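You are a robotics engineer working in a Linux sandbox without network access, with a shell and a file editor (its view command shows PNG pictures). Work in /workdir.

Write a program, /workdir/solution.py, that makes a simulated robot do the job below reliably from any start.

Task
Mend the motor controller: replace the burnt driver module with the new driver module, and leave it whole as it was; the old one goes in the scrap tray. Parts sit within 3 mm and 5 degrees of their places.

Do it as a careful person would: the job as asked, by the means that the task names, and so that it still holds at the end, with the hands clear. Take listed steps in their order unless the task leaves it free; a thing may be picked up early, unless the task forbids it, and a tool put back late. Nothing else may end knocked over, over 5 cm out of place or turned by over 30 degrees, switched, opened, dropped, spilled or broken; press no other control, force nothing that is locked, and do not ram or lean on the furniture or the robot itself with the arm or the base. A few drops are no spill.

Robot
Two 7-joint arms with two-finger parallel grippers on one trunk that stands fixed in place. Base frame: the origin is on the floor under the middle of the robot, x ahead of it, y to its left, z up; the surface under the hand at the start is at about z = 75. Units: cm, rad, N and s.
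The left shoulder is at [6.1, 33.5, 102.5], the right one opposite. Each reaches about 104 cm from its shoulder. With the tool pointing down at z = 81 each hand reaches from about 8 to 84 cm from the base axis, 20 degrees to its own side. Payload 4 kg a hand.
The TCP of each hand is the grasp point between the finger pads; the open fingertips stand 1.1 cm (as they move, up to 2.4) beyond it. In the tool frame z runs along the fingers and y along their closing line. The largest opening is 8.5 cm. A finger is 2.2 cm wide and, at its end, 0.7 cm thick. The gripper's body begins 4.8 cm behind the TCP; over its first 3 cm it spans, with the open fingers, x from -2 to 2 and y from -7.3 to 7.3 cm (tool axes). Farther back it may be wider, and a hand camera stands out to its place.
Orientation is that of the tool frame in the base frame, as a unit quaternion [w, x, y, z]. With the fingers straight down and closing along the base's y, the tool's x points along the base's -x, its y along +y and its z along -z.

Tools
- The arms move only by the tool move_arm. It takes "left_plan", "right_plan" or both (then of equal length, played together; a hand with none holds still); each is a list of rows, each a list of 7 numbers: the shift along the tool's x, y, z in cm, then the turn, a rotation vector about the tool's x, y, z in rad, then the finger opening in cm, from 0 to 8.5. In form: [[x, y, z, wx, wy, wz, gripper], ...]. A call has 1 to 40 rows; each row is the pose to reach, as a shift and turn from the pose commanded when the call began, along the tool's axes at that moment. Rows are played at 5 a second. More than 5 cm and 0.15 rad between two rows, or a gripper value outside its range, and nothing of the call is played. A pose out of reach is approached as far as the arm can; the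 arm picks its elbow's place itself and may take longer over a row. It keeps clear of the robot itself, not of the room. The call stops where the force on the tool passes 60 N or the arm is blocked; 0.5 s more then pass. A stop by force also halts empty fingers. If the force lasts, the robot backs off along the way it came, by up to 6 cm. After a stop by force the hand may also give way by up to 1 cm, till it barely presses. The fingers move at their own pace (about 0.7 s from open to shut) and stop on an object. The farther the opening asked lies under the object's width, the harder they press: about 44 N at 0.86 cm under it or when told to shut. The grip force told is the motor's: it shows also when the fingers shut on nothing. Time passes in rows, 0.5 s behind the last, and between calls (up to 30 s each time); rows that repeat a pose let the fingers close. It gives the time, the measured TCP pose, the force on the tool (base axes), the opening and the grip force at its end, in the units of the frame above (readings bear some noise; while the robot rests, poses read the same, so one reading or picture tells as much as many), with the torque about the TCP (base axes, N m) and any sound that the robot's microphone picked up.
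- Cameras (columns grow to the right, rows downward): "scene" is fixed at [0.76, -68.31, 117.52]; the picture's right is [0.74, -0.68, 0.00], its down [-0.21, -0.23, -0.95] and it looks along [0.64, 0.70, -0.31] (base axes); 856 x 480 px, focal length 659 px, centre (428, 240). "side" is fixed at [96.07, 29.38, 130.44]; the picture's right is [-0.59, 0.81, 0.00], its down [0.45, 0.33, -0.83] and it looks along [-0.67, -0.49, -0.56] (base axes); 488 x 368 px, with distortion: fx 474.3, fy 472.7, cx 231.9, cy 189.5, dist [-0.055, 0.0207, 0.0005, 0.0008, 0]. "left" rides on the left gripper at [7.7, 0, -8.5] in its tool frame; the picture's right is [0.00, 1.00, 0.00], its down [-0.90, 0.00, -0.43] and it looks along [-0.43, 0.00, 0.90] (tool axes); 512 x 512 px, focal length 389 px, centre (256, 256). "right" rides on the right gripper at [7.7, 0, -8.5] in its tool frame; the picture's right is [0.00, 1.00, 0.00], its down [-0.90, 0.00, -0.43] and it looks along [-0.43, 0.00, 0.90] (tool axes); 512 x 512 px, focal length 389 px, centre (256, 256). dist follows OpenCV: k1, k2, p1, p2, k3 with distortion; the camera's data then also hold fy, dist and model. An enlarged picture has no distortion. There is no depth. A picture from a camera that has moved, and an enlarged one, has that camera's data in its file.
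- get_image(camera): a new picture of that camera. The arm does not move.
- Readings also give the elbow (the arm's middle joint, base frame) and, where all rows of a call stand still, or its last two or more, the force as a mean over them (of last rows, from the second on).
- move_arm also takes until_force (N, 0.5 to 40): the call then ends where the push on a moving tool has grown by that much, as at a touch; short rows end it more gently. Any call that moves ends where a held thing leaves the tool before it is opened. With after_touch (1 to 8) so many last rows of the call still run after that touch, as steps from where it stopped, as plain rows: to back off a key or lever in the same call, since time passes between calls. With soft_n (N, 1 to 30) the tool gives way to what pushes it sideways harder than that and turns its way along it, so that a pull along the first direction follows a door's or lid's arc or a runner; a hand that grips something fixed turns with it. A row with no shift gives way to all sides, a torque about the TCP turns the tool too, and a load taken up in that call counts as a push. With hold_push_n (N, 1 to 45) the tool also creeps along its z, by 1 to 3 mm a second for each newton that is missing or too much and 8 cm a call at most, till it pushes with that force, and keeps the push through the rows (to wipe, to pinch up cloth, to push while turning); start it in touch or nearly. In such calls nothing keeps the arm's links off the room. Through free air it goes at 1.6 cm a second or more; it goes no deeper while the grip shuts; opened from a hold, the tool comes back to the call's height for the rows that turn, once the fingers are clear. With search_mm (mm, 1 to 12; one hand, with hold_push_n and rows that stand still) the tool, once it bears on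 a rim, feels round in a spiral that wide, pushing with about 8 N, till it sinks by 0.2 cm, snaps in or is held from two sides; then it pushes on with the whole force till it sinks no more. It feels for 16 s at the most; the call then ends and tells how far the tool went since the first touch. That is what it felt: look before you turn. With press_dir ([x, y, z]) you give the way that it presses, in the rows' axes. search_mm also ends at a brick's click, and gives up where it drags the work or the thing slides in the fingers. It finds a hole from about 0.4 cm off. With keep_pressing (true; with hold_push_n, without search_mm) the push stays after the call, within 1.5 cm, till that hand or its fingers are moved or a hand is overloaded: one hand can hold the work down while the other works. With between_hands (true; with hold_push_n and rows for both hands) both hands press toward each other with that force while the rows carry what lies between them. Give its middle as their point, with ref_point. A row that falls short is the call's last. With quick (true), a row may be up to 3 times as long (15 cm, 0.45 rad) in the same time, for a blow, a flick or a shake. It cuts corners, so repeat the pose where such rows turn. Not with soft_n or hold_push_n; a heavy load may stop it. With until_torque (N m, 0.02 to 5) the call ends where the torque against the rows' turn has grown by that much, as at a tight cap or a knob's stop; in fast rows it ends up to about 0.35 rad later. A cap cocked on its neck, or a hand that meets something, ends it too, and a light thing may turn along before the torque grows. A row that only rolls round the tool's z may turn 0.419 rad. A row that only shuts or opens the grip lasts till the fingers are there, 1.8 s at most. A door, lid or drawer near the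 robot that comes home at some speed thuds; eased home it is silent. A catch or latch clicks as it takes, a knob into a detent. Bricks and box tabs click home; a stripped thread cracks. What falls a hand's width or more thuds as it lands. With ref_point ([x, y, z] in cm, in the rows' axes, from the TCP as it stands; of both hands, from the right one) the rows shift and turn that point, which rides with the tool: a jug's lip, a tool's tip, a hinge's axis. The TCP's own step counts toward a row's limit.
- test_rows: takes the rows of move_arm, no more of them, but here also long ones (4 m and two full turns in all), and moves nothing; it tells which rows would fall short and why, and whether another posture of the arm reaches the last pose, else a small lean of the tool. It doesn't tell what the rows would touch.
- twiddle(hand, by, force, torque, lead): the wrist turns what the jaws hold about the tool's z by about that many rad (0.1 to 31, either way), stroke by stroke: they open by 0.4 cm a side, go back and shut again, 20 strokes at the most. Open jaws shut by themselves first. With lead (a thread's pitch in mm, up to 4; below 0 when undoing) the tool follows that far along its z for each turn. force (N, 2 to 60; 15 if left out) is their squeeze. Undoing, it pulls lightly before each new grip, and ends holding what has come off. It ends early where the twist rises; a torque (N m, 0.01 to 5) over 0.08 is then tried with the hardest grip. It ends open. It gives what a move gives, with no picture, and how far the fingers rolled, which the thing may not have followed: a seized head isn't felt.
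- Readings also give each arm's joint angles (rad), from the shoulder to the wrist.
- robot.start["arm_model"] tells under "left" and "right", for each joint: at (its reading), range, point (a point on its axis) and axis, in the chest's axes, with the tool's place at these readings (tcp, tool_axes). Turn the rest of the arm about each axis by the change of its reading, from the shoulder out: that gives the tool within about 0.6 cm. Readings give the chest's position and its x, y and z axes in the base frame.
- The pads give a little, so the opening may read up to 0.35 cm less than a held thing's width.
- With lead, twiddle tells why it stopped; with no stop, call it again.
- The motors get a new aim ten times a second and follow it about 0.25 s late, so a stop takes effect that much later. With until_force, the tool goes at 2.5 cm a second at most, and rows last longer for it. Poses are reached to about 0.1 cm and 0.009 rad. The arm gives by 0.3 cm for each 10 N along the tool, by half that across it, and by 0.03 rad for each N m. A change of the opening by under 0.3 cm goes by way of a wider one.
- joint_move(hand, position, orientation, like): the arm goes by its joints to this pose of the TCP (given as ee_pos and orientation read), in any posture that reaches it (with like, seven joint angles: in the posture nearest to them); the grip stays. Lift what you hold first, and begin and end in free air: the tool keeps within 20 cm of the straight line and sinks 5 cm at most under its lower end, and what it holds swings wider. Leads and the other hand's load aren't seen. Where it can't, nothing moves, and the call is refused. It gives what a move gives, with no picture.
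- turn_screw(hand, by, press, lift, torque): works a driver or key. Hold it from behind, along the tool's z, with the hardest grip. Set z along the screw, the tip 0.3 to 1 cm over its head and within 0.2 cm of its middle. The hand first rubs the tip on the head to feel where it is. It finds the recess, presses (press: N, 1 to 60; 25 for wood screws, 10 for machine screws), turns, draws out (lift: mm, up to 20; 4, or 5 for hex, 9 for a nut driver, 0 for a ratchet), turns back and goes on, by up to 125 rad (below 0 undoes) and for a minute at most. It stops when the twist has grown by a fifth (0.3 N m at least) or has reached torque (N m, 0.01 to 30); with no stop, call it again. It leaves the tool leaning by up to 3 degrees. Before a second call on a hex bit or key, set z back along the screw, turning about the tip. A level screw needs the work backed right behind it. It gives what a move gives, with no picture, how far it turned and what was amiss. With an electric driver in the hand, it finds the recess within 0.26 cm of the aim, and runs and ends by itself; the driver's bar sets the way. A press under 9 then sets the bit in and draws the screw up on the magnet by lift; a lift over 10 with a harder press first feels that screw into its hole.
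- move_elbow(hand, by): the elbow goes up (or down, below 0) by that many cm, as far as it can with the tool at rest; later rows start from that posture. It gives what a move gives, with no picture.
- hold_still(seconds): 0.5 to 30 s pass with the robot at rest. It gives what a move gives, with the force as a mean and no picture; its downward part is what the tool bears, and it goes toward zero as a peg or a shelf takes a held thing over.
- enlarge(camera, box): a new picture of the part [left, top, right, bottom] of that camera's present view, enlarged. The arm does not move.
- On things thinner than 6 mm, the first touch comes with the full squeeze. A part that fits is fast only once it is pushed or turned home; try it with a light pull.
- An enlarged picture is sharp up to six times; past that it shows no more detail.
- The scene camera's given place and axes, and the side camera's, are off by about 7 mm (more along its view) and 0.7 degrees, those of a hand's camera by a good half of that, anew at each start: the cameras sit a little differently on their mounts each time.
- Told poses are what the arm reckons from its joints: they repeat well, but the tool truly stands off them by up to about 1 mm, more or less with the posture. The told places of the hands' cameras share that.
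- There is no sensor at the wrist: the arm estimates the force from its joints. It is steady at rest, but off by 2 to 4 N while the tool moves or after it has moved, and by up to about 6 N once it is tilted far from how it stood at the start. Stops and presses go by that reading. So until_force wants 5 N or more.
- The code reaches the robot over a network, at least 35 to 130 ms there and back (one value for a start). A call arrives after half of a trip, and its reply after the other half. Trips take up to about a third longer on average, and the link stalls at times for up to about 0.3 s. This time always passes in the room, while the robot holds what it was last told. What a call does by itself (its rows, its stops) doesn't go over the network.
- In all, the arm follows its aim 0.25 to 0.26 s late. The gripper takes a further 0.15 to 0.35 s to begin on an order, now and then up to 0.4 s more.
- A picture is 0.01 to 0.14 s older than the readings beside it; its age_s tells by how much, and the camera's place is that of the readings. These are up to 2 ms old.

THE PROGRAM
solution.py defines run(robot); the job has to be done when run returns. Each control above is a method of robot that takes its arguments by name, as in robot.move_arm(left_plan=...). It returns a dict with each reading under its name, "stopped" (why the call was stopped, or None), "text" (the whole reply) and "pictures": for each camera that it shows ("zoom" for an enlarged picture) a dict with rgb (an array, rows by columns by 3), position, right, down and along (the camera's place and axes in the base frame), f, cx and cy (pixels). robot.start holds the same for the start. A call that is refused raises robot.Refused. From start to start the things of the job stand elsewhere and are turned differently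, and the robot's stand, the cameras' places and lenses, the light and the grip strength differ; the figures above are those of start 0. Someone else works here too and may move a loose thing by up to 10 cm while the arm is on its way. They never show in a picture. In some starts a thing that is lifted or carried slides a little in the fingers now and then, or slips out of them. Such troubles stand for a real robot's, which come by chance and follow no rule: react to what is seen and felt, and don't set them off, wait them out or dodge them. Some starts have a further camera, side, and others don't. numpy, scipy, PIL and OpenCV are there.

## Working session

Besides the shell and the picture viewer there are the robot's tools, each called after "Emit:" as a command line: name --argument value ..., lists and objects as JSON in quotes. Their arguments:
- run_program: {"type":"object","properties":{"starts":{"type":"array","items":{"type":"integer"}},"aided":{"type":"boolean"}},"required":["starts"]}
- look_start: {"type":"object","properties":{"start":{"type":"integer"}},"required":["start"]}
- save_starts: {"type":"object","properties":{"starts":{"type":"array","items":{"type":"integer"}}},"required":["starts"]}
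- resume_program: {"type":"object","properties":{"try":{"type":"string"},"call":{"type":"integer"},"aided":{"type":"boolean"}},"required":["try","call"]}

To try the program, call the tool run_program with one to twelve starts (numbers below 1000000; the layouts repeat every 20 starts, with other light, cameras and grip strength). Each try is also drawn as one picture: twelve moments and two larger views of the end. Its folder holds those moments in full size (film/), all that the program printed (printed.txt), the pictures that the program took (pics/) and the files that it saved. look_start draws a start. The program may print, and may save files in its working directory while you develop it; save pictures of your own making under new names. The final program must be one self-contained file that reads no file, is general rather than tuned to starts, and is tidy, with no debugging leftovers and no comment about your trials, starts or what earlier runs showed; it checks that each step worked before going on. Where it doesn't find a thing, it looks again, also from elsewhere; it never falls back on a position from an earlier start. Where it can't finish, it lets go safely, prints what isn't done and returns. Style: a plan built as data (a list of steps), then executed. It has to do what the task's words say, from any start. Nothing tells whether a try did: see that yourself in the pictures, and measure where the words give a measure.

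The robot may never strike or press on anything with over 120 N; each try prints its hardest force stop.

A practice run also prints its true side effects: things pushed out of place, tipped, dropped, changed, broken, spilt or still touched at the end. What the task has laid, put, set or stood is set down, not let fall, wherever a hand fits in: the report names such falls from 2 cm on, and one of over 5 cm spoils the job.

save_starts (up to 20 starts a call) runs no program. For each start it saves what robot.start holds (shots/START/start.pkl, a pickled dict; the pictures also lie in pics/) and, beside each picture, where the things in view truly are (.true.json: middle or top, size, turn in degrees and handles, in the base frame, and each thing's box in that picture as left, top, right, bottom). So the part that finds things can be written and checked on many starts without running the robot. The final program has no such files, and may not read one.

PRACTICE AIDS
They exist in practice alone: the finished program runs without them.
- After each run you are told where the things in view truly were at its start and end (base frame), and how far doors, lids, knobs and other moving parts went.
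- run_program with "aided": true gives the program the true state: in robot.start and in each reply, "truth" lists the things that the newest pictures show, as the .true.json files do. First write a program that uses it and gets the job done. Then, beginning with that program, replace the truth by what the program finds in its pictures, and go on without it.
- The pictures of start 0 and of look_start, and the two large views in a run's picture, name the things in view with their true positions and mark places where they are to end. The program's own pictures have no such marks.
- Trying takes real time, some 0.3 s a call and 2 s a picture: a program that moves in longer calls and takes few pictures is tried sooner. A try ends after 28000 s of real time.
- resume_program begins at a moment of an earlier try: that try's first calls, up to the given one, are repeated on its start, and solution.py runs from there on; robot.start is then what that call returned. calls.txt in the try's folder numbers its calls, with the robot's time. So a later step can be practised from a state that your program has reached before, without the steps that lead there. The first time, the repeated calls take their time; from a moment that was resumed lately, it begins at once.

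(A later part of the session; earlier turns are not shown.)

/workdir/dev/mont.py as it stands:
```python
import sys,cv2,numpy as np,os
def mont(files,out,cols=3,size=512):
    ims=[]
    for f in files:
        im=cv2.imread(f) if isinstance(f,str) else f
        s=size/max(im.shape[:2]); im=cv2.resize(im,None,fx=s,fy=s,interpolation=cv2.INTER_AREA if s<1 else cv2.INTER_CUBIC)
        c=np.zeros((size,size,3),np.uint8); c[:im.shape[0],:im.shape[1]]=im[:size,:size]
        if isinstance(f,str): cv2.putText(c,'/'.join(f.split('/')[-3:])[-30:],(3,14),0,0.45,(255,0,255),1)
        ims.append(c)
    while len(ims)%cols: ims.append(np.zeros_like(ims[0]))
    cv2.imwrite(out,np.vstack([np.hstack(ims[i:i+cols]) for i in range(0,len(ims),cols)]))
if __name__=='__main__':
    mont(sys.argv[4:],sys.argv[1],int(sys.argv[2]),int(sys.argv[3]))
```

View /tmp/m1.png

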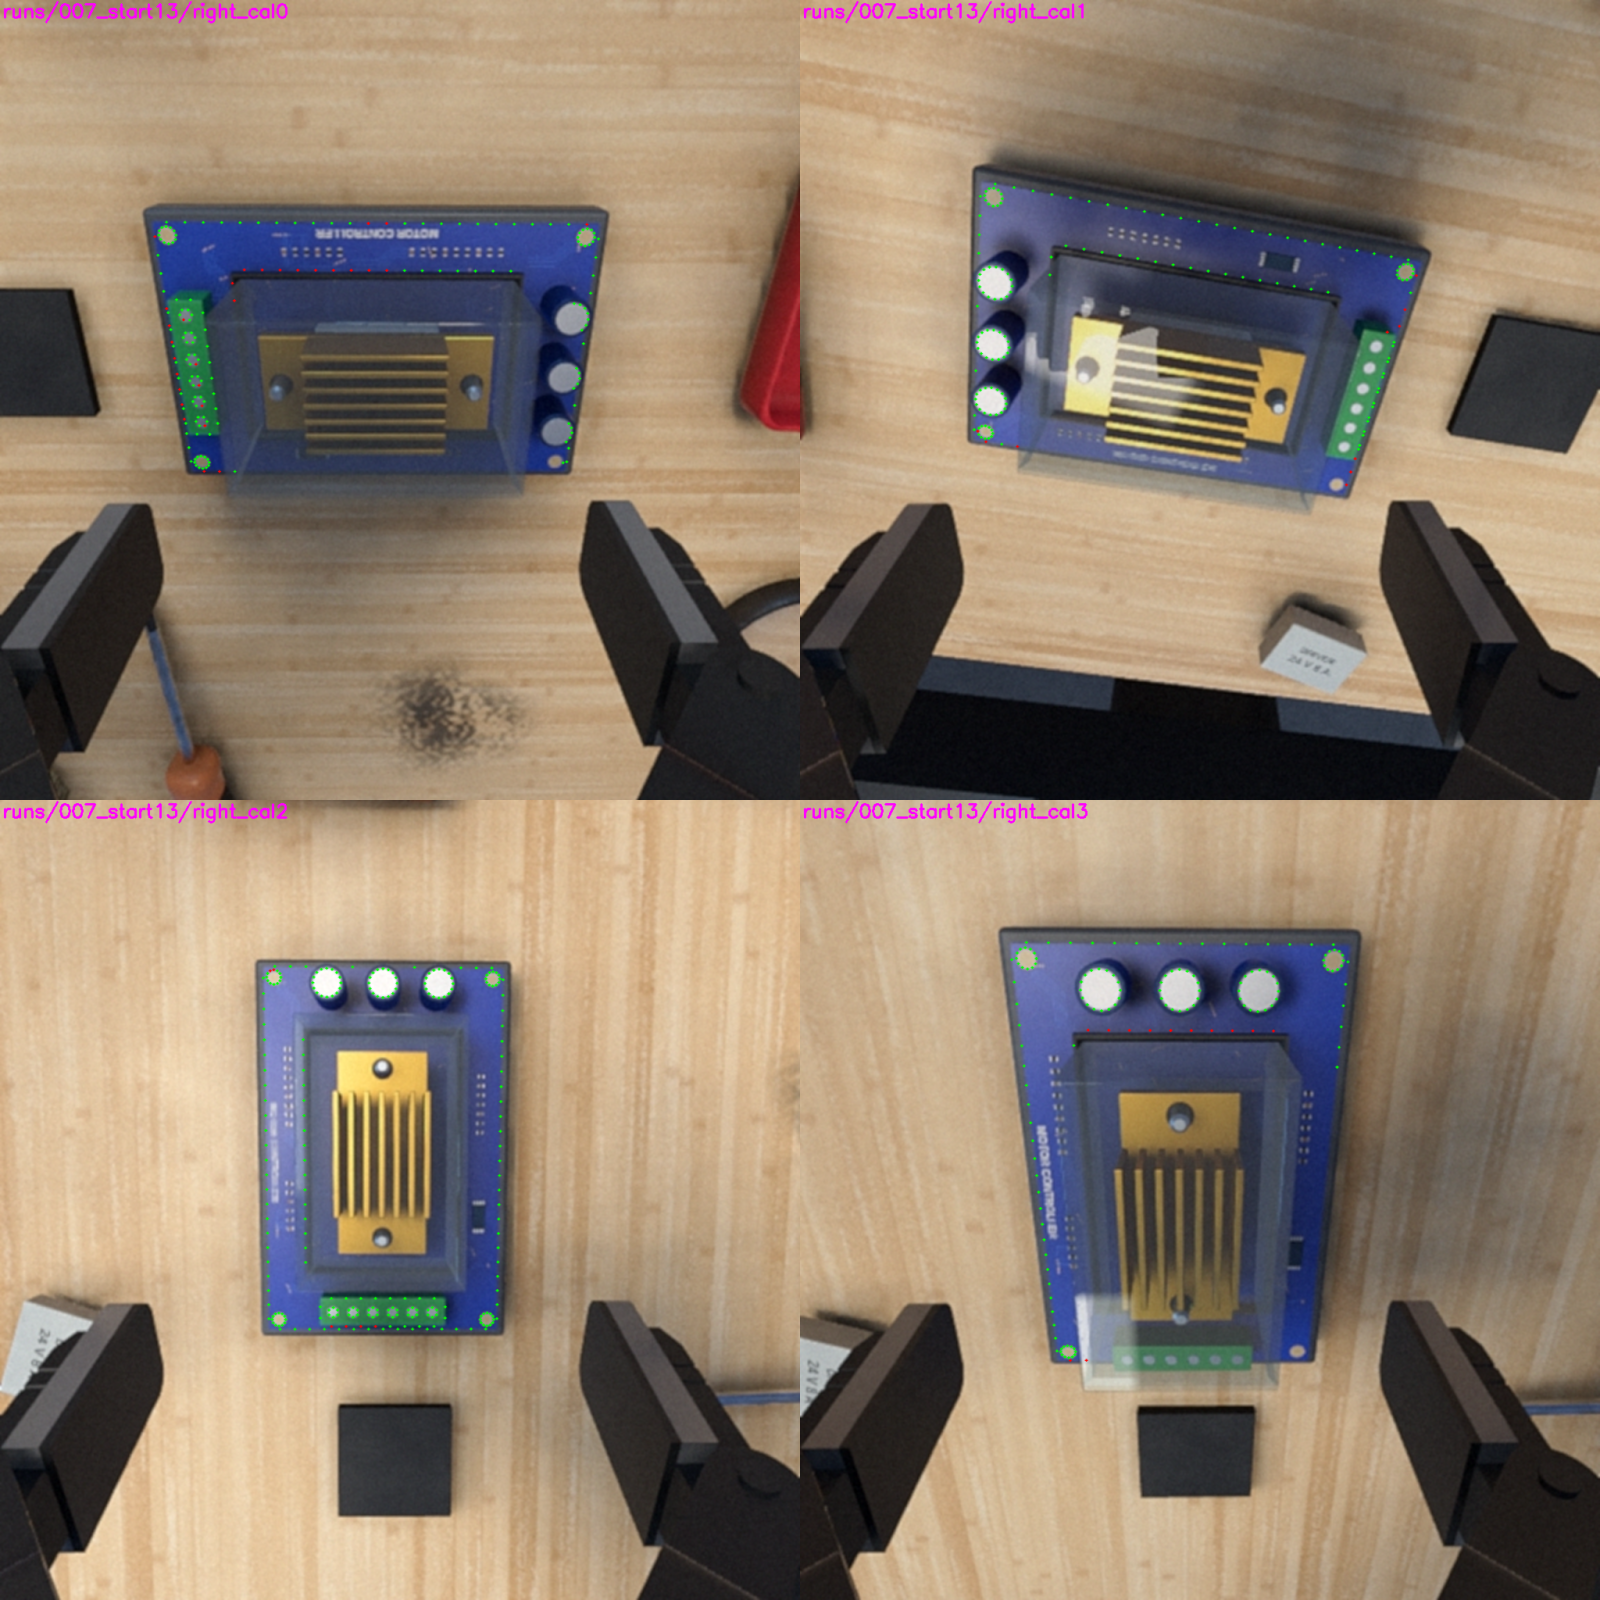

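```bash
cd /workdir; ls; ls src dev runs; wc -l src/* dev/*.py; cat src/00_head.py src/10_geometry.py src/20_shapes.py
```

```text
dev
pics
runs
shots
solution.py
src
start0
summ.py
dev:
common.py
e1.py
e2.py
e3.py
e4.py
geo.py
geo2.py
geo3.py
lib.py
mont.py
mounts.pkl
pm.py
ref1.py
ref2.py
refine.py
short.sh
slips.py

runs:
002_start0
003_start0
005_start0
006_start1
006_start2
006_start3
006_start4
006_start5
006_start6
007_start10
007_start11
007_start12
007_start13
007_start14
007_start2
007_start3
007_start4
007_start5
007_start7
007_start8
007_start9

src:
00_head.py
10_geometry.py
20_shapes.py
30_fit.py
   12 src/00_head.py
   57 src/10_geometry.py
   48 src/20_shapes.py
  155 src/30_fit.py
   28 dev/common.py
   19 dev/e1.py
   63 dev/e2.py
   57 dev/e3.py
   71 dev/e4.py
   49 dev/geo.py
   21 dev/geo2.py
   23 dev/geo3.py
   79 dev/lib.py
   13 dev/mont.py
    8 dev/pm.py
   32 dev/ref1.py
   35 dev/ref2.py
   25 dev/refine.py
   15 dev/slips.py
  810 total
import math
from dataclasses import dataclass

import cv2
import numpy as np
from numpy.linalg import inv, norm
from scipy.spatial.transform import Rotation

FAINT_EDGE = 0.025
FAR = (0.9, 0.6, 0.4, 0.25, 0.15, 0.1)
NEAR = (0.35, 0.2, 0.12, 0.1)

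# --------------------------------------------------------------------------
# Geometry: poses are 4 x 4 matrices, lengths are cm
# --------------------------------------------------------------------------

def pose(position=(0, 0, 0), turn=(0, 0, 0)):
    out = np.eye(4)
    out[:3, :3] = cv2.Rodrigues(np.array(turn, float))[0]
    out[:3, 3] = position
    return out


def turn_of(frame):
    return Rotation.from_matrix(frame[:3, :3]).as_rotvec()


def yaw_of(frame):
    return math.atan2(frame[1, 0], frame[0, 0])


def tilt_of(frame):
    return math.acos(np.clip(frame[2, 2], -1, 1))


def upright(x, y, z, yaw=0.0):
    return pose((x, y, z), (0, 0, yaw))


def raised(frame, by):
    return pose((0, 0, by)) @ frame


def at_height(frame, z):
    return raised(frame, z - frame[2, 3])


def apply(frame, points):
    return np.asarray(points, float) @ frame[:3, :3].T + frame[:3, 3]


def apart(a, b):
    """Distance and angle between two poses."""
    return norm(a[:3, 3] - b[:3, 3]), norm(turn_of(inv(a) @ b))


def wrap(angle, period=2 * math.pi):
    return (angle + period / 2) % period - period / 2


def lattice(*axes):
    return np.stack(np.meshgrid(*axes, indexing="ij"), -1).reshape(-1, len(axes)).astype(float)


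def span(half, step):
    count = int(round(half / step))
    return np.arange(-count, count + 1) * step


# --------------------------------------------------------------------------
# Shapes of the things, as edges that show in a picture
# --------------------------------------------------------------------------

def line(start, end, step, bright=(0, 0, 0)):
    """Edge samples: point, half of the stretch it stands for, way to the brighter side."""
    start, end = np.array(start, float), np.array(end, float)
    count = max(int(round(norm(end - start) / step)), 1)
    run = (end - start) / (count + 0.5)
    return [np.r_[start + (k + 0.75) * run, run / 2, bright] for k in range(count)]


def oblong(half_x, half_y, z, step, x=0.0, y=0.0, bright=0):
    """Level outline; bright is 1 if it is brighter outside, -1 if inside."""
    ring = np.array([(1, 1), (-1, 1), (-1, -1), (1, -1), (1, 1)])
    ends = [(x + a * half_x, y + b * half_y, z) for a, b in ring]
    return [row for k in range(4)
            for row in line(ends[k], ends[k + 1], step, np.r_[ring[k] + ring[k + 1], 0] * bright)]


def block(half_x, half_y, bottom, top, step, x=0.0, y=0.0):
    rows = oblong(half_x, half_y, bottom, step, x, y) + oblong(half_x, half_y, top, step, x, y)
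    for a, b in lattice((x - half_x, x + half_x), (y - half_y, y + half_y)):
        rows += line((a, b, bottom), (a, b, top), step)
    return rows


def disc(x, y, z, radius, count, bright=-1):
    rows = []
    for angle in np.arange(count) * 2 * math.pi / count:
        c, s = math.cos(angle), math.sin(angle)
        rows.append([x + radius * c, y + radius * s, z,
                     -0.2 * radius * s, 0.2 * radius * c, 0, bright * c, bright * s, 0])
    return rows


def solid(half_x, half_y, bottom, top, x=0.0, y=0.0):
    return (x - half_x, y - half_y, bottom), (x + half_x, y + half_y, top)


class Shape:
    """Edge samples, and the opaque boxes that can hide them."""

    def __init__(self, edges, solids=()):
        self.points, self.runs, self.bright = np.split(np.array(edges, float), 3, axis=1)
        self.solids = np.array(solids, float)
```

```bash
cd /workdir; cat src/30_fit.py; cat dev/common.py
```

```text
# --------------------------------------------------------------------------
# Pictures, and fitting shapes to their edges
# --------------------------------------------------------------------------

def fingertip(gap):
    """How far the fingertips stand beyond the TCP at an opening."""
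    return math.sqrt(5.715 ** 2 - (gap / 2 - 0.58) ** 2) - 3.285


class View:
    """A hand camera's picture, with the pose of the hand that took it."""

    def __init__(self, picture, mount, tool, gap):
        self.rgb = np.asarray(picture["rgb"], np.float32)
        axes = np.stack([picture["right"], picture["down"], picture["along"]], 1)
        self.pose = pose(picture["position"], Rotation.from_matrix(axes).as_rotvec()) @ mount
        self.f = picture["f"]
        self.centre = np.array([picture["cx"], picture["cy"]]) - 0.5
        self.tool = tool
        tip, side = fingertip(gap), gap / 2
        finger = [((-1.25, side - 0.1, -8), (1.25, side + 1.7, tip + 0.1)),
                  ((-1.6, side - 0.1, -8), (1.6, 8, tip - 3.6)),
                  ((-2.1, 0.9, -8), (2.1, 8, tip - 4.6))]
        self.fingers = np.array(finger + [np.sort(np.multiply(b, (1, -1, 1)), 0) for b in finger])
        self._tones = {}

    def project(self, points):
        local = (points - self.pose[:3, 3]) @ self.pose[:3, :3]
        return local[..., :2] / np.maximum(local[..., 2:], 1.0) * self.f + self.centre

    def scale(self, point):
        """Pixels for each cm at a point."""
        return self.f / max((point - self.pose[:3, 3]) @ self.pose[:3, 2], 1.0)

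    def sees(self, points):
        pixels = self.project(points)
        inside = ((pixels > 3) & (pixels < np.array(self.rgb.shape[1::-1]) - 4)).all(-1)
        return inside & ~self.hidden(points, self.tool, self.fingers)

    def hidden(self, points, frame, boxes):
        """Which points lie behind any of the boxes, these being given in a frame."""
        back = inv(frame)
        start = apply(back, points)
        ray = apply(back, self.pose[:3, 3]) - start + 1e-9
        out = np.zeros(len(start), bool)
        for low, high in boxes:
            a, b = (low + 0.02 - start) / ray, (high - 0.02 - start) / ray
            out |= np.maximum(np.minimum(a, b).max(1), 0) < np.minimum(np.maximum(a, b).min(1), 1)
        return out

    def tones(self, blur):
        """Smoothed brightness and two hue channels, little changed by exposure."""
        level = round(2 * math.log2(max(blur, 0.7)))
        if level not in self._tones:
            mix = np.float32([[0.33, 0.34, 0.33], [0.8, 0, -0.8], [-0.4, 0.8, -0.4]])
            smooth = cv2.GaussianBlur(self.rgb, (0, 0), 2 ** (level / 2))
            self._tones[level] = smooth @ mix.T / (self.rgb.mean() + 20)
        return self._tones[level]

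    def colours(self, points):
        return sample(self.rgb, self.project(points))


def sample(image, pixels):
    flat = np.float32(pixels).reshape(-1, 2)
    rows = np.resize(flat, (len(flat) // 1024 + 1, 1024, 2))
    got = cv2.remap(image, rows, None, cv2.INTER_LINEAR, borderMode=cv2.BORDER_REPLICATE)
    return got.reshape(-1, image.shape[2])[:len(flat)].reshape(pixels.shape[:-1] + image.shape[2:])


def match_edges(view, shape, frame, reach, screens=()):
    """Looks across each visible edge sample for the picture's edge, up to reach cm off.

    Gives the samples, their normals in the picture, the pixels found and their trust.
    """
    points = apply(frame, shape.points)
    shown = view.sees(points)
    for other, place in ((shape, frame), *screens):
        shown &= ~view.hidden(points, place, other.solids)
    points = points[shown]
    pixels = view.project(points)
    along = view.project(points + shape.runs[shown] @ frame[:3, :3].T) - pixels
    normals = along[:, ::-1] * (1, -1) / (norm(along, axis=1, keepdims=True) + 1e-9)
    wide = max(reach * view.scale(frame[:3, 3]), 2.5)
    step = max(wide / 10, 0.5)
    offsets = span(wide + step, step)
    probes = (pixels[:, None, None] + offsets[:, None, None] * normals[:, None, None]
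              + np.linspace(-1, 1, 5)[:, None] * along[:, None, None])
    profile = sample(view.tones(0.8 * step), probes).mean(2)
    slope = (profile[:, 2:] - profile[:, :-2]) * max(step, 1) / step
    strength = norm(slope, axis=2)
    bright = view.project(points + 0.1 * shape.bright[shown] @ frame[:3, :3].T) - pixels
    strength *= (bright * normals).sum(1)[:, None] * slope[..., 0] >= 0
    left, middle, right = strength[:, :-2], strength[:, 1:-1], strength[:, 2:]
    merit = middle / (middle + 0.15) * np.exp(-0.7 * (offsets[2:-2] / wide) ** 2)
    merit *= (middle >= left) & (middle > right)
    best = np.arange(len(points)), merit.argmax(1)
    left, middle, right = left[best], middle[best], right[best]
    shift = np.clip(0.5 * (right - left) / (2 * middle - left - right + 1e-9), -0.5, 0.5)
    found = pixels + (offsets[2:-2][best[1]] + shift * step)[:, None] * normals
    trust = middle ** 2 / (middle ** 2 + FAINT_EDGE ** 2) * (merit[best] > 0)
    return shape.points[shown], normals, found, trust


def solve(misses, trust, tolerance, values, spread):
    """Robust least squares, each value being drawn to zero by its spread."""
    free = np.flatnonzero(spread)
    miss = misses(values)
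    slopes = np.stack([(misses(values + 1e-4 * unit) - miss) / 1e-4
                       for unit in np.eye(len(values))[free]], 1)
    prior, change = 1 / spread[free] ** 2, np.zeros(len(free))
    for ease in (3, 2, 1.5, 1, 1):
        weight = trust / tolerance ** 2 / (1 + ((miss + slopes @ change) / (ease * tolerance)) ** 2) ** 2
        change = -np.linalg.solve(slopes.T * weight @ slopes + np.diag(prior),
                                  slopes.T @ (weight * miss) + prior * values[free])
    values = values.copy()
    values[free] += change
    return values


def fit_model(sightings, spread, reaches):
    """Finds the values that put shapes on their edges in all views.

    A sighting is (shape, view, place, screens), with place(values) the shape's pose.
    Gives the values, and the share of the visible edges that the pictures bear out.
    """
    spread = np.array(spread, float)
    values = np.zeros(len(spread))
    for reach in reaches:
        matches = [(view, place, *match_edges(view, shape, place(values), reach, screens))
                   for shape, view, place, screens in sightings]
        trust = np.concatenate([match[-1] for match in matches])
        if len(trust) < 12:
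            return values, 0.0
        scales = np.concatenate([np.full(len(points), view.scale(place(values)[:3, 3]))
                                 for view, place, points, *_ in matches])

        def misses(trial):
            return np.concatenate([((view.project(apply(place(trial), points)) - found) * normals).sum(1)
                                   for view, place, points, normals, found, _ in matches])

        tolerance = np.maximum(0.3 * reach * scales, 0.9)
        values = solve(misses, trust, tolerance, values, spread)
    return values, float(np.mean(trust * (abs(misses(values)) < tolerance)))


def fit(shape, views, guess, spread, reaches=NEAR, screens=()):
    """Refines a pose; spread is how far it may shift along and turn about the base's axes."""
    def place(values):
        return pose(guess[:3, 3] + values[:3], values[3:]) @ pose(-guess[:3, 3]) @ guess

    values, score = fit_model([(shape, view, place, screens) for view in views], spread, reaches)
    return place(values), score


import glob,pickle,sys,os,time
import numpy as np
np.set_printoptions(precision=3,suppress=True,linewidth=190)
for _f in sorted(glob.glob('/workdir/src/*.py')): exec(compile(open(_f).read(),_f,'exec'))
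def load(f): return pickle.load(open(f if f.endswith('.pkl') else f+'.pkl','rb'))
def handof(p):
    return min(('left','right'),key=lambda h:norm(np.array(p['L'][h+'_ee_pos'])-p['position']))
def mkview(f,mounts=None):
    p=load(f); h=handof(p); q=p['L'][h+'_orientation']
    tool=pose(p['L'][h+'_ee_pos'],Rotation.from_quat(q[1:]+q[:1]).as_rotvec())
    v=View(p,np.eye(4) if mounts is None else mounts[h],tool,p['L'][h+'_finger_gap']); v.T=p['T']; v.h=h; v.name=f
    return v
def tpose(v,n):
    t=v.T[n]; c=list(t['centre'])
    if n=='motor controller': c[2]=76.85
    return upright(*c,np.radians(t['yaw']))
def draw(v,items,k=2,reach=0.1,text=''):
    im=cv2.resize(np.clip(v.rgb[:,:,::-1],0,255).astype(np.uint8),None,fx=k,fy=k,interpolation=cv2.INTER_CUBIC)
    for sh,fr,*scr in items:
        P,N,F,W=match_edges(v,sh,fr,reach,scr[0] if scr else ())
        U=v.project(apply(fr,P))
        for u,f,w in zip(U,F,W):
            ok=w>0.5 and norm(u-f)<max(0.9,0.03*v.scale(fr[:3,3]))
            cv2.circle(im,tuple(np.round(((u+.5)*k-.5)*8).astype(int).tolist()),10,(0,255,0) if ok else (0,0,255),-1,cv2.LINE_AA,3)
    cv2.putText(im,v.name[-28:]+' '+text,(3,22),0,0.4*k,(255,0,255),2)
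    return im
sys.path.insert(0,'/workdir/dev')
from mont import mont
```

```bash
cd /workdir; cat dev/refine.py dev/ref1.py dev/ref2.py
```

```text
def refine(build,g,groups,keys,iters=3,reach=0.1):
    """build(g)->dict of shapes. groups: list of (sightings[(shapekey,view,place,screens)], spread, values)"""
    g=dict(g)
    for it in range(iters):
        S=build(g); D=[]
        for k in keys:
            g2=dict(g); g2[k]+=1e-5; D.append(build(g2))
        A=np.eye(len(keys))*4; B=np.zeros(len(keys)); rs=[]
        for sight,spread,vals in groups:
            spread=np.array(spread,float); M=[]
            for sk,v,place,scr in sight:
                P,N,F,W=match_edges(v,S[sk],place(vals),reach,scr)
                idx=[np.flatnonzero((S[sk].points==p).all(1))[0] for p in P]
                M.append((sk,v,place,np.array(idx,int),N,F,W))
            def miss(x,SS): return np.concatenate([((v.project(apply(pl(x),SS[sk].points[i]))-F)*N).sum(1)/max(0.9,0.03*v.scale(pl(vals)[:3,3])) for sk,v,pl,i,N,F,W in M])
            W=np.concatenate([m[-1] for m in M])
            vals[:]=solve(lambda x:miss(x,S),W,1.0,vals,spread)
            r=miss(vals,S); w=W/(1+r**2)**2; fr=np.flatnonzero(spread); rs.append(np.mean(W*(abs(r)<1)))
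            Jn=np.stack([(miss(vals+1e-5*np.eye(len(vals))[j],S)-r)/1e-5 for j in fr],1); Jg=np.stack([(miss(vals,d)-r)/1e-5 for d in D],1)
            Hn=inv(Jn.T*w@Jn+np.diag(1/spread[fr]**2)); X=Jg.T*w@Jn
            A+=Jg.T*w@Jg-X@Hn@X.T; B+=Jg.T@(w*r)-X@Hn@(Jn.T@(w*r)+vals[fr]/spread[fr]**2)
        d=-np.linalg.solve(A,B)
        for k,x in zip(keys,d): g[k]+=x
        print('score',np.round(np.mean(rs),3),np.round(np.min(rs),2),{k:round(float(g[k]),3) for k in keys})
    return g
exec(open('/workdir/dev/common.py').read())
from scipy.optimize import least_squares
G=dict(bx=7.1,by=4.6,dx=6.7,dy=4.2,dr=.27,cx=-6.07,cy=2.0,cz=1.7,cr=.5,tx=6.1,tz=1.1,ty=.762,tr=.19,thx=.55,thy=2.4,rx=4.8,ry=3.1,rz=.3)
def ctrl(g):
    e=oblong(g['bx'],g['by'],0,0.6)
    for a,b in lattice((-1,1),(-1,1)): e+=disc(a*g['dx'],b*g['dy'],0,g['dr'],12)
    s=[solid(7.5,5,-1.9,-0.2),solid(.55,2.4,0,1.05,6.1),solid(4.75,3.05,0,.28)]
    for k in(-1,0,1): e+=disc(g['cx'],k*g['cy'],g['cz'],g['cr'],16); s.append(solid(.65,.65,0,1.65,-6.07,2*k))
    for k in np.arange(6)-2.5: e+=disc(g['tx'],k*g['ty'],g['tz'],g['tr'],6,0)
    e+=oblong(g['thx'],g['thy'],g['tz'],0.6,g['tx'])
    e+=oblong(g['rx'],g['ry'],0,0.6,bright=1)
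    return Shape(e,s)
SH=ctrl(G); GS=Shape(block(4.5,2.8,0,4.5,1),[solid(4.6,2.9,0.3,4.6)])
def calib(views,C,extra=False):
    def place(x,v):
        return v.pose@inv(pose(x[:3],x[3:6]))@inv(v.pose)@C@pose(x[6:9],(0,0,x[9]))
    x,s=fit_model(SH,views,place,[.6,.6,.8,.012,.012,.012,2,2,.5,.1],(1.2,)+FAR+(0.1,),[(GS,C)])
    return x,s,place
if __name__=='__main__':
    out={}
    for d in sorted(glob.glob('runs/007_*'))+['runs/006_start1','runs/006_start6']:
        if d[-2:] in('t3','t7','14'): continue
        out[d]={}
        for h in('left','right'):
            V=[mkview(f'{d}/{h}_cal{k}') for k in range(4)]; C=tpose(V[0],'motor controller')
            x,s,place=calib(V,C); out[d][h]=pose(x[:3],x[3:6])
            dev=[]
            for v in V:
                P=place(x,v); Q,s1=fit(SH,[v],P,[1,1,1,0,0,.1],screens=[(GS,P)]); dev.append(norm(Q[:3,3]-P[:3,3]))
            print(d[5:],h[0],x,round(s,2),np.round(dev,2))
        if d.endswith('t13'): mont([draw(v,[(SH,place(x,v),[(GS,C)])]) for v in V],'/tmp/m1.png',2,800)
    pickle.dump(out,open('dev/mounts.pkl','wb'))
exec(open('/workdir/dev/ref1.py').read().split("if __name__")[0]); exec(open('dev/refine.py').read())
G.update(ft=0.75,fx=1.1,fx2=1.1,fz=1.1,fy=0.0)
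def fing(g,gap=8.5):
    e=[]; t=g['fz']
    for s in(-1,1):
        y=s*(gap/2+g['fy'])
        e+=line((-g['fx2'],y,t-3.3),(-g['fx2'],y,t-0.6),0.2,(-1,0,0))+line((-.6,y,t),(.6,y,t),0.15,(0,0,1))+line((g['fx'],y+s*g['ft'],t-1.5),(g['fx'],y+s*g['ft'],t-.5),0.15,(0,s,0))
    return Shape(e)
mounts=pickle.load(open('dev/mounts.pkl','rb'))
groups=[];names=[]
def group(V,C):
    sight=[]
    for v in V:
        un=lambda x,v=v: v.pose@inv(pose(x[:3],x[3:6]))@inv(v.pose)
        sight.append(('c',v,lambda x,un=un: un(x)@C@pose(x[6:9],(0,0,x[9])),[(GS,C)]))
        import copy; w=copy.copy(v); w.fingers=[]
        sight.append(('f',w,lambda x,un=un,v=v: un(x)@v.tool,[]))
    return sight
for d in mounts:
    for h in('left','right'):
        if d.endswith('t9') and h=='left': continue
        V=[mkview(f'{d}/{h}_cal{k}') for k in range(4)]; C=raised(tpose(V[0],'motor controller'),0.05)
        sp=[.6,.6,.8,.012,.012,.012,2,2,.003,0.0005]; sight=group(V,C)
        x,s=fit_model([(SH,)+t[1:] for t in sight if t[0]=='c'],sp,(1.2,)+FAR)
        groups.append((sight,sp,x)); names.append((d,h))
B=lambda g:dict(c=ctrl(g),f=fing(g))
keys=[k for k in G if k not in('fy','fx','rz')]
g=refine(B,G,groups,keys,3,0.25); g=refine(B,g,groups,keys,4)
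S=B(g); X=[]
for (sight,sp,x0),(d,h) in zip(groups,names):
    x,s=fit_model([(S[t[0]],t[1],lambda x,t=t:t[2](x+x0),t[3]) for t in sight],[.6,.6,.8,.012,.012,.012,2,2,.5,.1],NEAR+(.1,.1)); x+=x0
    X.append(np.r_[x[6:],s]); mounts[d][h]=pose(x[:3],x[3:6])
print(np.array(X).T); pickle.dump(mounts,open('dev/mounts2.pkl','wb'))
v=mkview(V[0].name,mounts[d]); v.fingers=[]; cv2.imwrite('/tmp/m1.png',draw(v,[(S['f'],v.tool)])[600:])
print(inv(V[0].tool)@V[0].pose)
```

```bash
cd /workdir; cat dev/lib.py dev/e4.py
```

```text
import numpy as np, cv2, json, pickle
from scipy.spatial.transform import Rotation as Rot

_LOG=open('log.txt','a') if __name__!='lib' else None
def print(*a):
    _LOG.write(' '.join(str(x) for x in a)+'\n'); _LOG.flush()

def down(yaw_deg, pitch=0.0, roll=0.0):
    """tool pointing down; yaw 0: closing along y. pitch>0 leans fingers toward the hand's forward"""
    return (Rot.from_euler('z', yaw_deg, degrees=True)*Rot.from_euler('x', roll, degrees=True)*Rot.from_euler('y', 180-pitch, degrees=True))

class Bot:
    def __init__(s, robot):
        s.r = robot; s.last = robot.start
        s.cmd = {}
        s.grip = {}
        for h in ('left','right'):
            s.sync(h); s.grip[h] = min(8.5, s.last[h+'_finger_gap'])
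        s.n=0; s.T={}; s.watch(robot.start)
    def meas(s,h):
        q = s.last[h+'_orientation']
        return np.array(s.last[h+'_ee_pos'],float), Rot.from_quat([q[1],q[2],q[3],q[0]])
    def sync(s,h): s.cmd[h]=s.meas(h)
    def go(s,h,p=None,R=None,g=None,step=3.0,hold=0,say=False,**kw):
        p0,R0 = s.cmd[h]
        p = p0 if p is None else np.array(p,float); R = R0 if R is None else R
        g = s.grip[h] if g is None else g
        d = R0.inv().apply(p-p0); w = (R0.inv()*R).as_rotvec()
        n = int(max(1,np.ceil(np.linalg.norm(d)/step),np.ceil(np.linalg.norm(w)/0.13)))
        n=min(n,40-hold)
        rows = [[*(d*k/n),*(w*k/n),g] for k in range(1,n+1)]
        rows += [rows[-1]]*hold
        rows=[[float(x) for x in r] for r in rows]
        s.last = s.r.move_arm(**{h+'_plan':rows},**kw)
        s.grip[h]=g
        if 'hold_push_n' in kw or 'soft_n' in kw: s.sync(h)
        elif s.last['stopped']:
            f=np.dot(s.meas(h)[0]-p0,p-p0)/max(1e-6,np.dot(p-p0,p-p0)); s.cmd[h]=(p0+f*(p-p0),R0*Rot.from_rotvec(w*f))
        else: s.cmd[h]=(p,R)
        L=s.last
        m=s.meas(h)
        print('go',h,np.round(p,2),'g',g,'->',L[h+'_ee_pos'],'rerr',np.round((m[1]*R.inv()).as_rotvec(),3),'F',L[h+'_ft_force'],'T',L[h+'_wrist_torque'],'gap',L[h+'_finger_gap'],L[h+'_gripper_force'],L['stopped'],L['clock'])
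        if say: print(L['text'])
        for ln in L['text'].split('\n'):
            if not ln.startswith(('left','right','clock','chest')) and not ln.startswith('stopped'): print('    >>',ln)
        if np.linalg.norm(m[0]-s.cmd[h][0])>0.4 or (m[1]*s.cmd[h][1].inv()).magnitude()>0.03:
            print('    >> SHORT'); s.sync(h)
        s.watch(L)
        return L
    def fine(s,h,p,R=None):
        for k in range(3):
            m=s.meas(h); e=np.array(p)-m[0]
            if np.linalg.norm(e)<0.04: break
            s.go(h,s.cmd[h][0]+e,hold=2)
    def watch(s,L):
        for t in L.get('truth') or []:
            if 'centre' not in t or 'yaw' not in t or 'probe' in t['name']: continue
            o=s.T.get(t['name'])
            if o and (np.linalg.norm(np.subtract(o['centre'],t['centre']))>0.15 or abs(o['yaw']-t['yaw'])>1 or o['tilt']!=t['tilt']):
                print('        *',t['name'],t['centre'],t['yaw'],t['tilt'])
            s.T[t['name']]=t
    def save(s,name,pic):
        pic=dict(pic); pic['T']=dict(s.T); pic['L']={k:v for k,v in s.last.items() if k not in('pictures','truth','text')}
        pickle.dump(pic,open(name+'.pkl','wb'))
    def shot(s,cam,name):
        r=s.r.get_image(camera=cam); s.truth=r.get('truth'); s.watch(r); p=r['pictures'][cam]; s.save(name,p); return p
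    def zoom(s,cam,pic,P,half,name):
        u=proj(pic,P); d=np.dot(np.array(P)-pic['position'],pic['along']); k=half*pic['f']/d
        H,W=pic['rgb'].shape[:2]
        box=[int(max(0,u[0]-k)),int(max(0,u[1]-k)),int(min(W,u[0]+k)),int(min(H,u[1]+k))]
        r=s.r.enlarge(camera=cam,box=box); z=r['pictures']['zoom']; s.save(name,z); return z
def proj(pic,P):
    d=np.array(P,float)-pic['position']; z=d@pic['along']
    return np.stack([pic['cx']+pic['f']*(d@pic['right'])/z, pic['cy']+pic.get('fy',pic['f'])*(d@pic['down'])/z],-1)
def things(reply):
    t=reply.get('truth')
    if t is None: return {}
    if isinstance(t,dict): t=t.get('things',t)
    return {x['name']:x for x in t}
def run(robot):
    b=Bot(robot)
    def P(n): return np.array(b.T[n]['centre'],float)
    def Y(n): return b.T[n]['yaw']
    PARK={'left':[38,40,105],'right':[38,-40,105]}
    SG={'left':1,'right':-1}
    def up(p,z): return np.array([p[0],p[1],z])
    def park(h):
        b.go(h,up(b.cmd[h][0],97)); b.go(h,PARK[h],down(60*SG[h]),g=8.5)
    C=P('motor controller')
    b.go('right',PARK['right'])
    for h in ('left','right'):
        s=SG[h]
        b.go(h,up(C+[0,8*s,0],110),down(0,-8)); b.shot(h,h+'_survey')
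        b.go(h,up(C,88),down(0),hold=2); b.shot(h,h+'_cal0')
        b.go(h,up(C,88),down(170*s),hold=2); b.shot(h,h+'_cal1')
        b.go(h,up(C+[0,4*s,0],90),down(90*s,-20),hold=2); b.shot(h,h+'_cal2')
        b.go(h,up(C,86),down(90*s),hold=2); b.shot(h,h+'_cal3')
        if h=='left': park(h)
    def pick(h,n,tag,dz,w,clear,yaw=None):
        s=SG[h]
        for k in range(3):
            p=P(n); y=Y(n)
            if n=='new driver module':
                y=(y+280)%360-280
                if y>60: y-=180
            else: y=(y-90*s+90)%180-90+90*s
            b.go(h,up(p,max(p[2]+8,87)),down(y),g=8.5)
            pic=b.shot(h,f'{tag}_pre{k}'); b.zoom(h,pic,p,w*1.3,f'{tag}_prez{k}')
            if np.linalg.norm(P(n)-p)<0.3: break
        b.go(h,p+[0,0,dz+2],g=min(8.5,w+1.6))
        b.go(h,p+[0,0,dz],step=0.5); b.fine(h,p+[0,0,dz])
        b.go(h,g=w-1,hold=3)
        b.go(h,p+[0,0,dz+1.5],step=0.3)
        b.go(h,up(p,clear),step=1.5)
        b.shot(h,f'{tag}_held')
    def put(h,n,tag,p,clear,force=6):
        b.go(h,up(p,clear),down(90*SG[h]),step=2)
        b.go(h,p+[0,0,2],hold=2,step=1)
        b.shot(h,f'{tag}_over')
        if tag in('n','s2','g2'):
            e=P('motor controller')-P(n); e[2]=0
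            if np.linalg.norm(e)<1.5: b.fine(h,b.meas(h)[0]+e)
        b.go(h,b.cmd[h][0]+[0,0,-2.8],step=0.1,until_force=force)
        b.go(h,g=min(8.5,b.grip[h]+2.6))
        b.go(h,up(p,max(p[2]+6,87)))
        b.go(h,g=8.5)
        b.shot(h,f'{tag}_after')
    # free spots
    def spots():
        obs=[(P(n),r) for n,r in (('new driver module',3),('module pad',4),('scrap tray',7))]+[(C+[0,3,0],6.5),(C+[0,-3,0],6.5)]
        out=[]
        for k in range(2):
            best=None
            for x in np.arange(C[0]-14,C[0]+8,1):
                for y in np.arange(C[1]-32,C[1]+5,1):
                    q=np.array([x,y,0]); c=min(np.linalg.norm((q-o)[:2])-r for o,r in obs)
                    sc=min(c,9)-0.1*np.linalg.norm((q-C)[:2])
                    if best is None or sc>best[0]: best=(sc,q)
            out.append(best[1]); obs.append((best[1],5))
        return out
    G,S=spots()
    pick('right','clear guard','g1',1.4,5.6,86); put('right','clear guard','g1',up(G,78.6),86)
    pick('right','heat sink','s1',1.6,3.2,84.5); put('right','heat sink','s1',up(S,77.6),84.5)
    park('right')
    pick('left','burnt driver module','o',2.0,3.0,84.5); put('left','burnt driver module','o',up(P('scrap tray'),78.3),84.5)
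    park('left')
    pick('right','new driver module','n',2.0,3.0,84.5); put('right','new driver module','n',up(P('motor controller'),79.8),84.5,20)
    pick('right','heat sink','s2',1.6,3.2,84.5); put('right','heat sink','s2',up(P('motor controller'),81.3),84.5)
    pick('right','clear guard','g2',1.4,5.6,86); put('right','clear guard','g2',up(P('motor controller'),80.5),86,12)
    park('right')
```

```bash
cd /workdir; cat dev/pm.py dev/mont.py; sed -i 's/t-3.3),(-g\[.fx2.\],y,t-0.6),0.2,/t-3.3),(-g["fx2"],y,t-0.6),0.21,/' dev/ref2.py; sed -i 's/t-.5),0.15,(0,s,0)/t-.5),0.14,(0,s,0)/' dev/ref2.py; time python dev/ref2.py; R=runs/007_start5; python dev/pm.py /tmp/a.png 3 440 $R/right_survey.pkl $R/right_cal3.pkl $R/g1_held.pkl $R/s2_over.pkl $R/n_over.pkl $R/n_pre0.pkl
```

```text
import sys,pickle,cv2
sys.path.insert(0,'/workdir/dev')
from mont import mont
ims=[]
for f in sys.argv[4:]:
    im=pickle.load(open(f,'rb'))['rgb'][:,:,::-1].copy()
    cv2.putText(im,f[-34:-4],(3,16),0,0.55,(255,0,255),1); ims.append(im)
mont(ims,sys.argv[1],int(sys.argv[2]),int(sys.argv[3]))
import sys,cv2,numpy as np,os
def mont(files,out,cols=3,size=512):
    ims=[]
    for f in files:
        im=cv2.imread(f) if isinstance(f,str) else f
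        s=size/max(im.shape[:2]); im=cv2.resize(im,None,fx=s,fy=s,interpolation=cv2.INTER_AREA if s<1 else cv2.INTER_CUBIC)
        c=np.zeros((size,size,3),np.uint8); c[:im.shape[0],:im.shape[1]]=im[:size,:size]
        if isinstance(f,str): cv2.putText(c,'/'.join(f.split('/')[-3:])[-30:],(3,14),0,0.45,(255,0,255),1)
        ims.append(c)
    while len(ims)%cols: ims.append(np.zeros_like(ims[0]))
    cv2.imwrite(out,np.vstack([np.hstack(ims[i:i+cols]) for i in range(0,len(ims),cols)]))
if __name__=='__main__':
    mont(sys.argv[4:],sys.argv[1],int(sys.argv[2]),int(sys.argv[3]))
score 0.827 0.76 {'bx': 7.117, 'by': 4.612, 'dx': 6.704, 'dy': 4.202, 'dr': 0.262, 'cx': -6.1, 'cy': 2.003, 'cz': 1.697, 'cr': 0.504, 'tx': 6.073, 'tz': 1.171, 'ty': 0.762, 'tr': 0.19, 'thx': 0.54, 'thy': 2.398, 'rx': 4.79, 'ry': 3.078, 'ft': 0.751, 'fx2': 1.076, 'fz': 1.048}
score 0.873 0.82 {'bx': 7.126, 'by': 4.618, 'dx': 6.71, 'dy': 4.206, 'dr': 0.26, 'cx': -6.11, 'cy': 2.004, 'cz': 1.7, 'cr': 0.504, 'tx': 6.066, 'tz': 1.2, 'ty': 0.762, 'tr': 0.191, 'thx': 0.535, 'thy': 2.397, 'rx': 4.781, 'ry': 3.071, 'ft': 0.751, 'fx2': 1.062, 'fz': 1.017}
score 0.879 0.84 {'bx': 7.129, 'by': 4.62, 'dx': 6.712, 'dy': 4.207, 'dr': 0.26, 'cx': -6.114, 'cy': 2.005, 'cz': 1.701, 'cr': 0.505, 'tx': 6.065, 'tz': 1.21, 'ty': 0.762, 'tr': 0.192, 'thx': 0.534, 'thy': 2.396, 'rx': 4.778, 'ry': 3.069, 'ft': 0.746, 'fx2': 1.053, 'fz': 1.003}
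score 0.884 0.83 {'bx': 7.13, 'by': 4.621, 'dx': 6.713, 'dy': 4.208, 'dr': 0.26, 'cx': -6.116, 'cy': 2.005, 'cz': 1.701, 'cr': 0.505, 'tx': 6.064, 'tz': 1.214, 'ty': 0.762, 'tr': 0.192, 'thx': 0.533, 'thy': 2.396, 'rx': 4.777, 'ry': 3.069, 'ft': 0.742, 'fx2': 1.049, 'fz': 0.998}
score 0.886 0.83 {'bx': 7.131, 'by': 4.621, 'dx': 6.714, 'dy': 4.208, 'dr': 0.26, 'cx': -6.116, 'cy': 2.005, 'cz': 1.701, 'cr': 0.505, 'tx': 6.064, 'tz': 1.215, 'ty': 0.762, 'tr': 0.192, 'thx': 0.533, 'thy': 2.396, 'rx': 4.777, 'ry': 3.068, 'ft': 0.736, 'fx2': 1.047, 'fz': 0.997}
score 0.886 0.83 {'bx': 7.13, 'by': 4.621, 'dx': 6.713, 'dy': 4.208, 'dr': 0.26, 'cx': -6.116, 'cy': 2.005, 'cz': 1.701, 'cr': 0.505, 'tx': 6.064, 'tz': 1.216, 'ty': 0.762, 'tr': 0.192, 'thx': 0.533, 'thy': 2.395, 'rx': 4.777, 'ry': 3.068, 'ft': 0.728, 'fx2': 1.046, 'fz': 0.997}
score 0.888 0.83 {'bx': 7.13, 'by': 4.621, 'dx': 6.713, 'dy': 4.207, 'dr': 0.26, 'cx': -6.115, 'cy': 2.005, 'cz': 1.701, 'cr': 0.505, 'tx': 6.063, 'tz': 1.216, 'ty': 0.762, 'tr': 0.192, 'thx': 0.532, 'thy': 2.395, 'rx': 4.777, 'ry': 3.068, 'ft': 0.718, 'fx2': 1.046, 'fz': 0.998}
[[ 0.024  0.007 -0.004 -0.045  0.069 -0.062  0.081  0.162  0.044  0.001  0.057  0.04   0.143  0.09   0.039  0.024  0.069  0.005 -0.062  0.055 -0.016]
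 [-0.007 -0.049  0.026 -0.006  0.024  0.032  0.026  0.006 -0.05  -0.035 -0.008 -0.007  0.013  0.007 -0.074 -0.129  0.005  0.052  0.035  0.004 -0.006]
 [-0.    -0.019  0.065  0.006  0.049 -0.008  0.014 -0.072 -0.014  0.008  0.058 -0.007 -0.01  -0.037  0.002 -0.061  0.024 -0.094  0.044  0.015 -0.015]
 [-0.003  0.003  0.004 -0.003  0.002 -0.007  0.004  0.001 -0.021 -0.001  0.006 -0.001  0.002 -0.012 -0.01   0.002 -0.003  0.003 -0.009 -0.007  0.001]
 [ 0.93   0.871  0.857  0.936  0.842  0.901  0.91   0.912  0.863  0.868  0.864  0.932  0.911  0.88   0.885  0.915  0.866  0.934  0.906  0.863  0.929]]
[[ 0.    -0.903 -0.43   7.65 ]
 [ 1.     0.    -0.     0.017]
 [ 0.    -0.43   0.903 -8.41 ]
 [ 0.     0.     0.     1.   ]]
real	0m16.307s
user	0m15.445s
sys	0m0.976s
```

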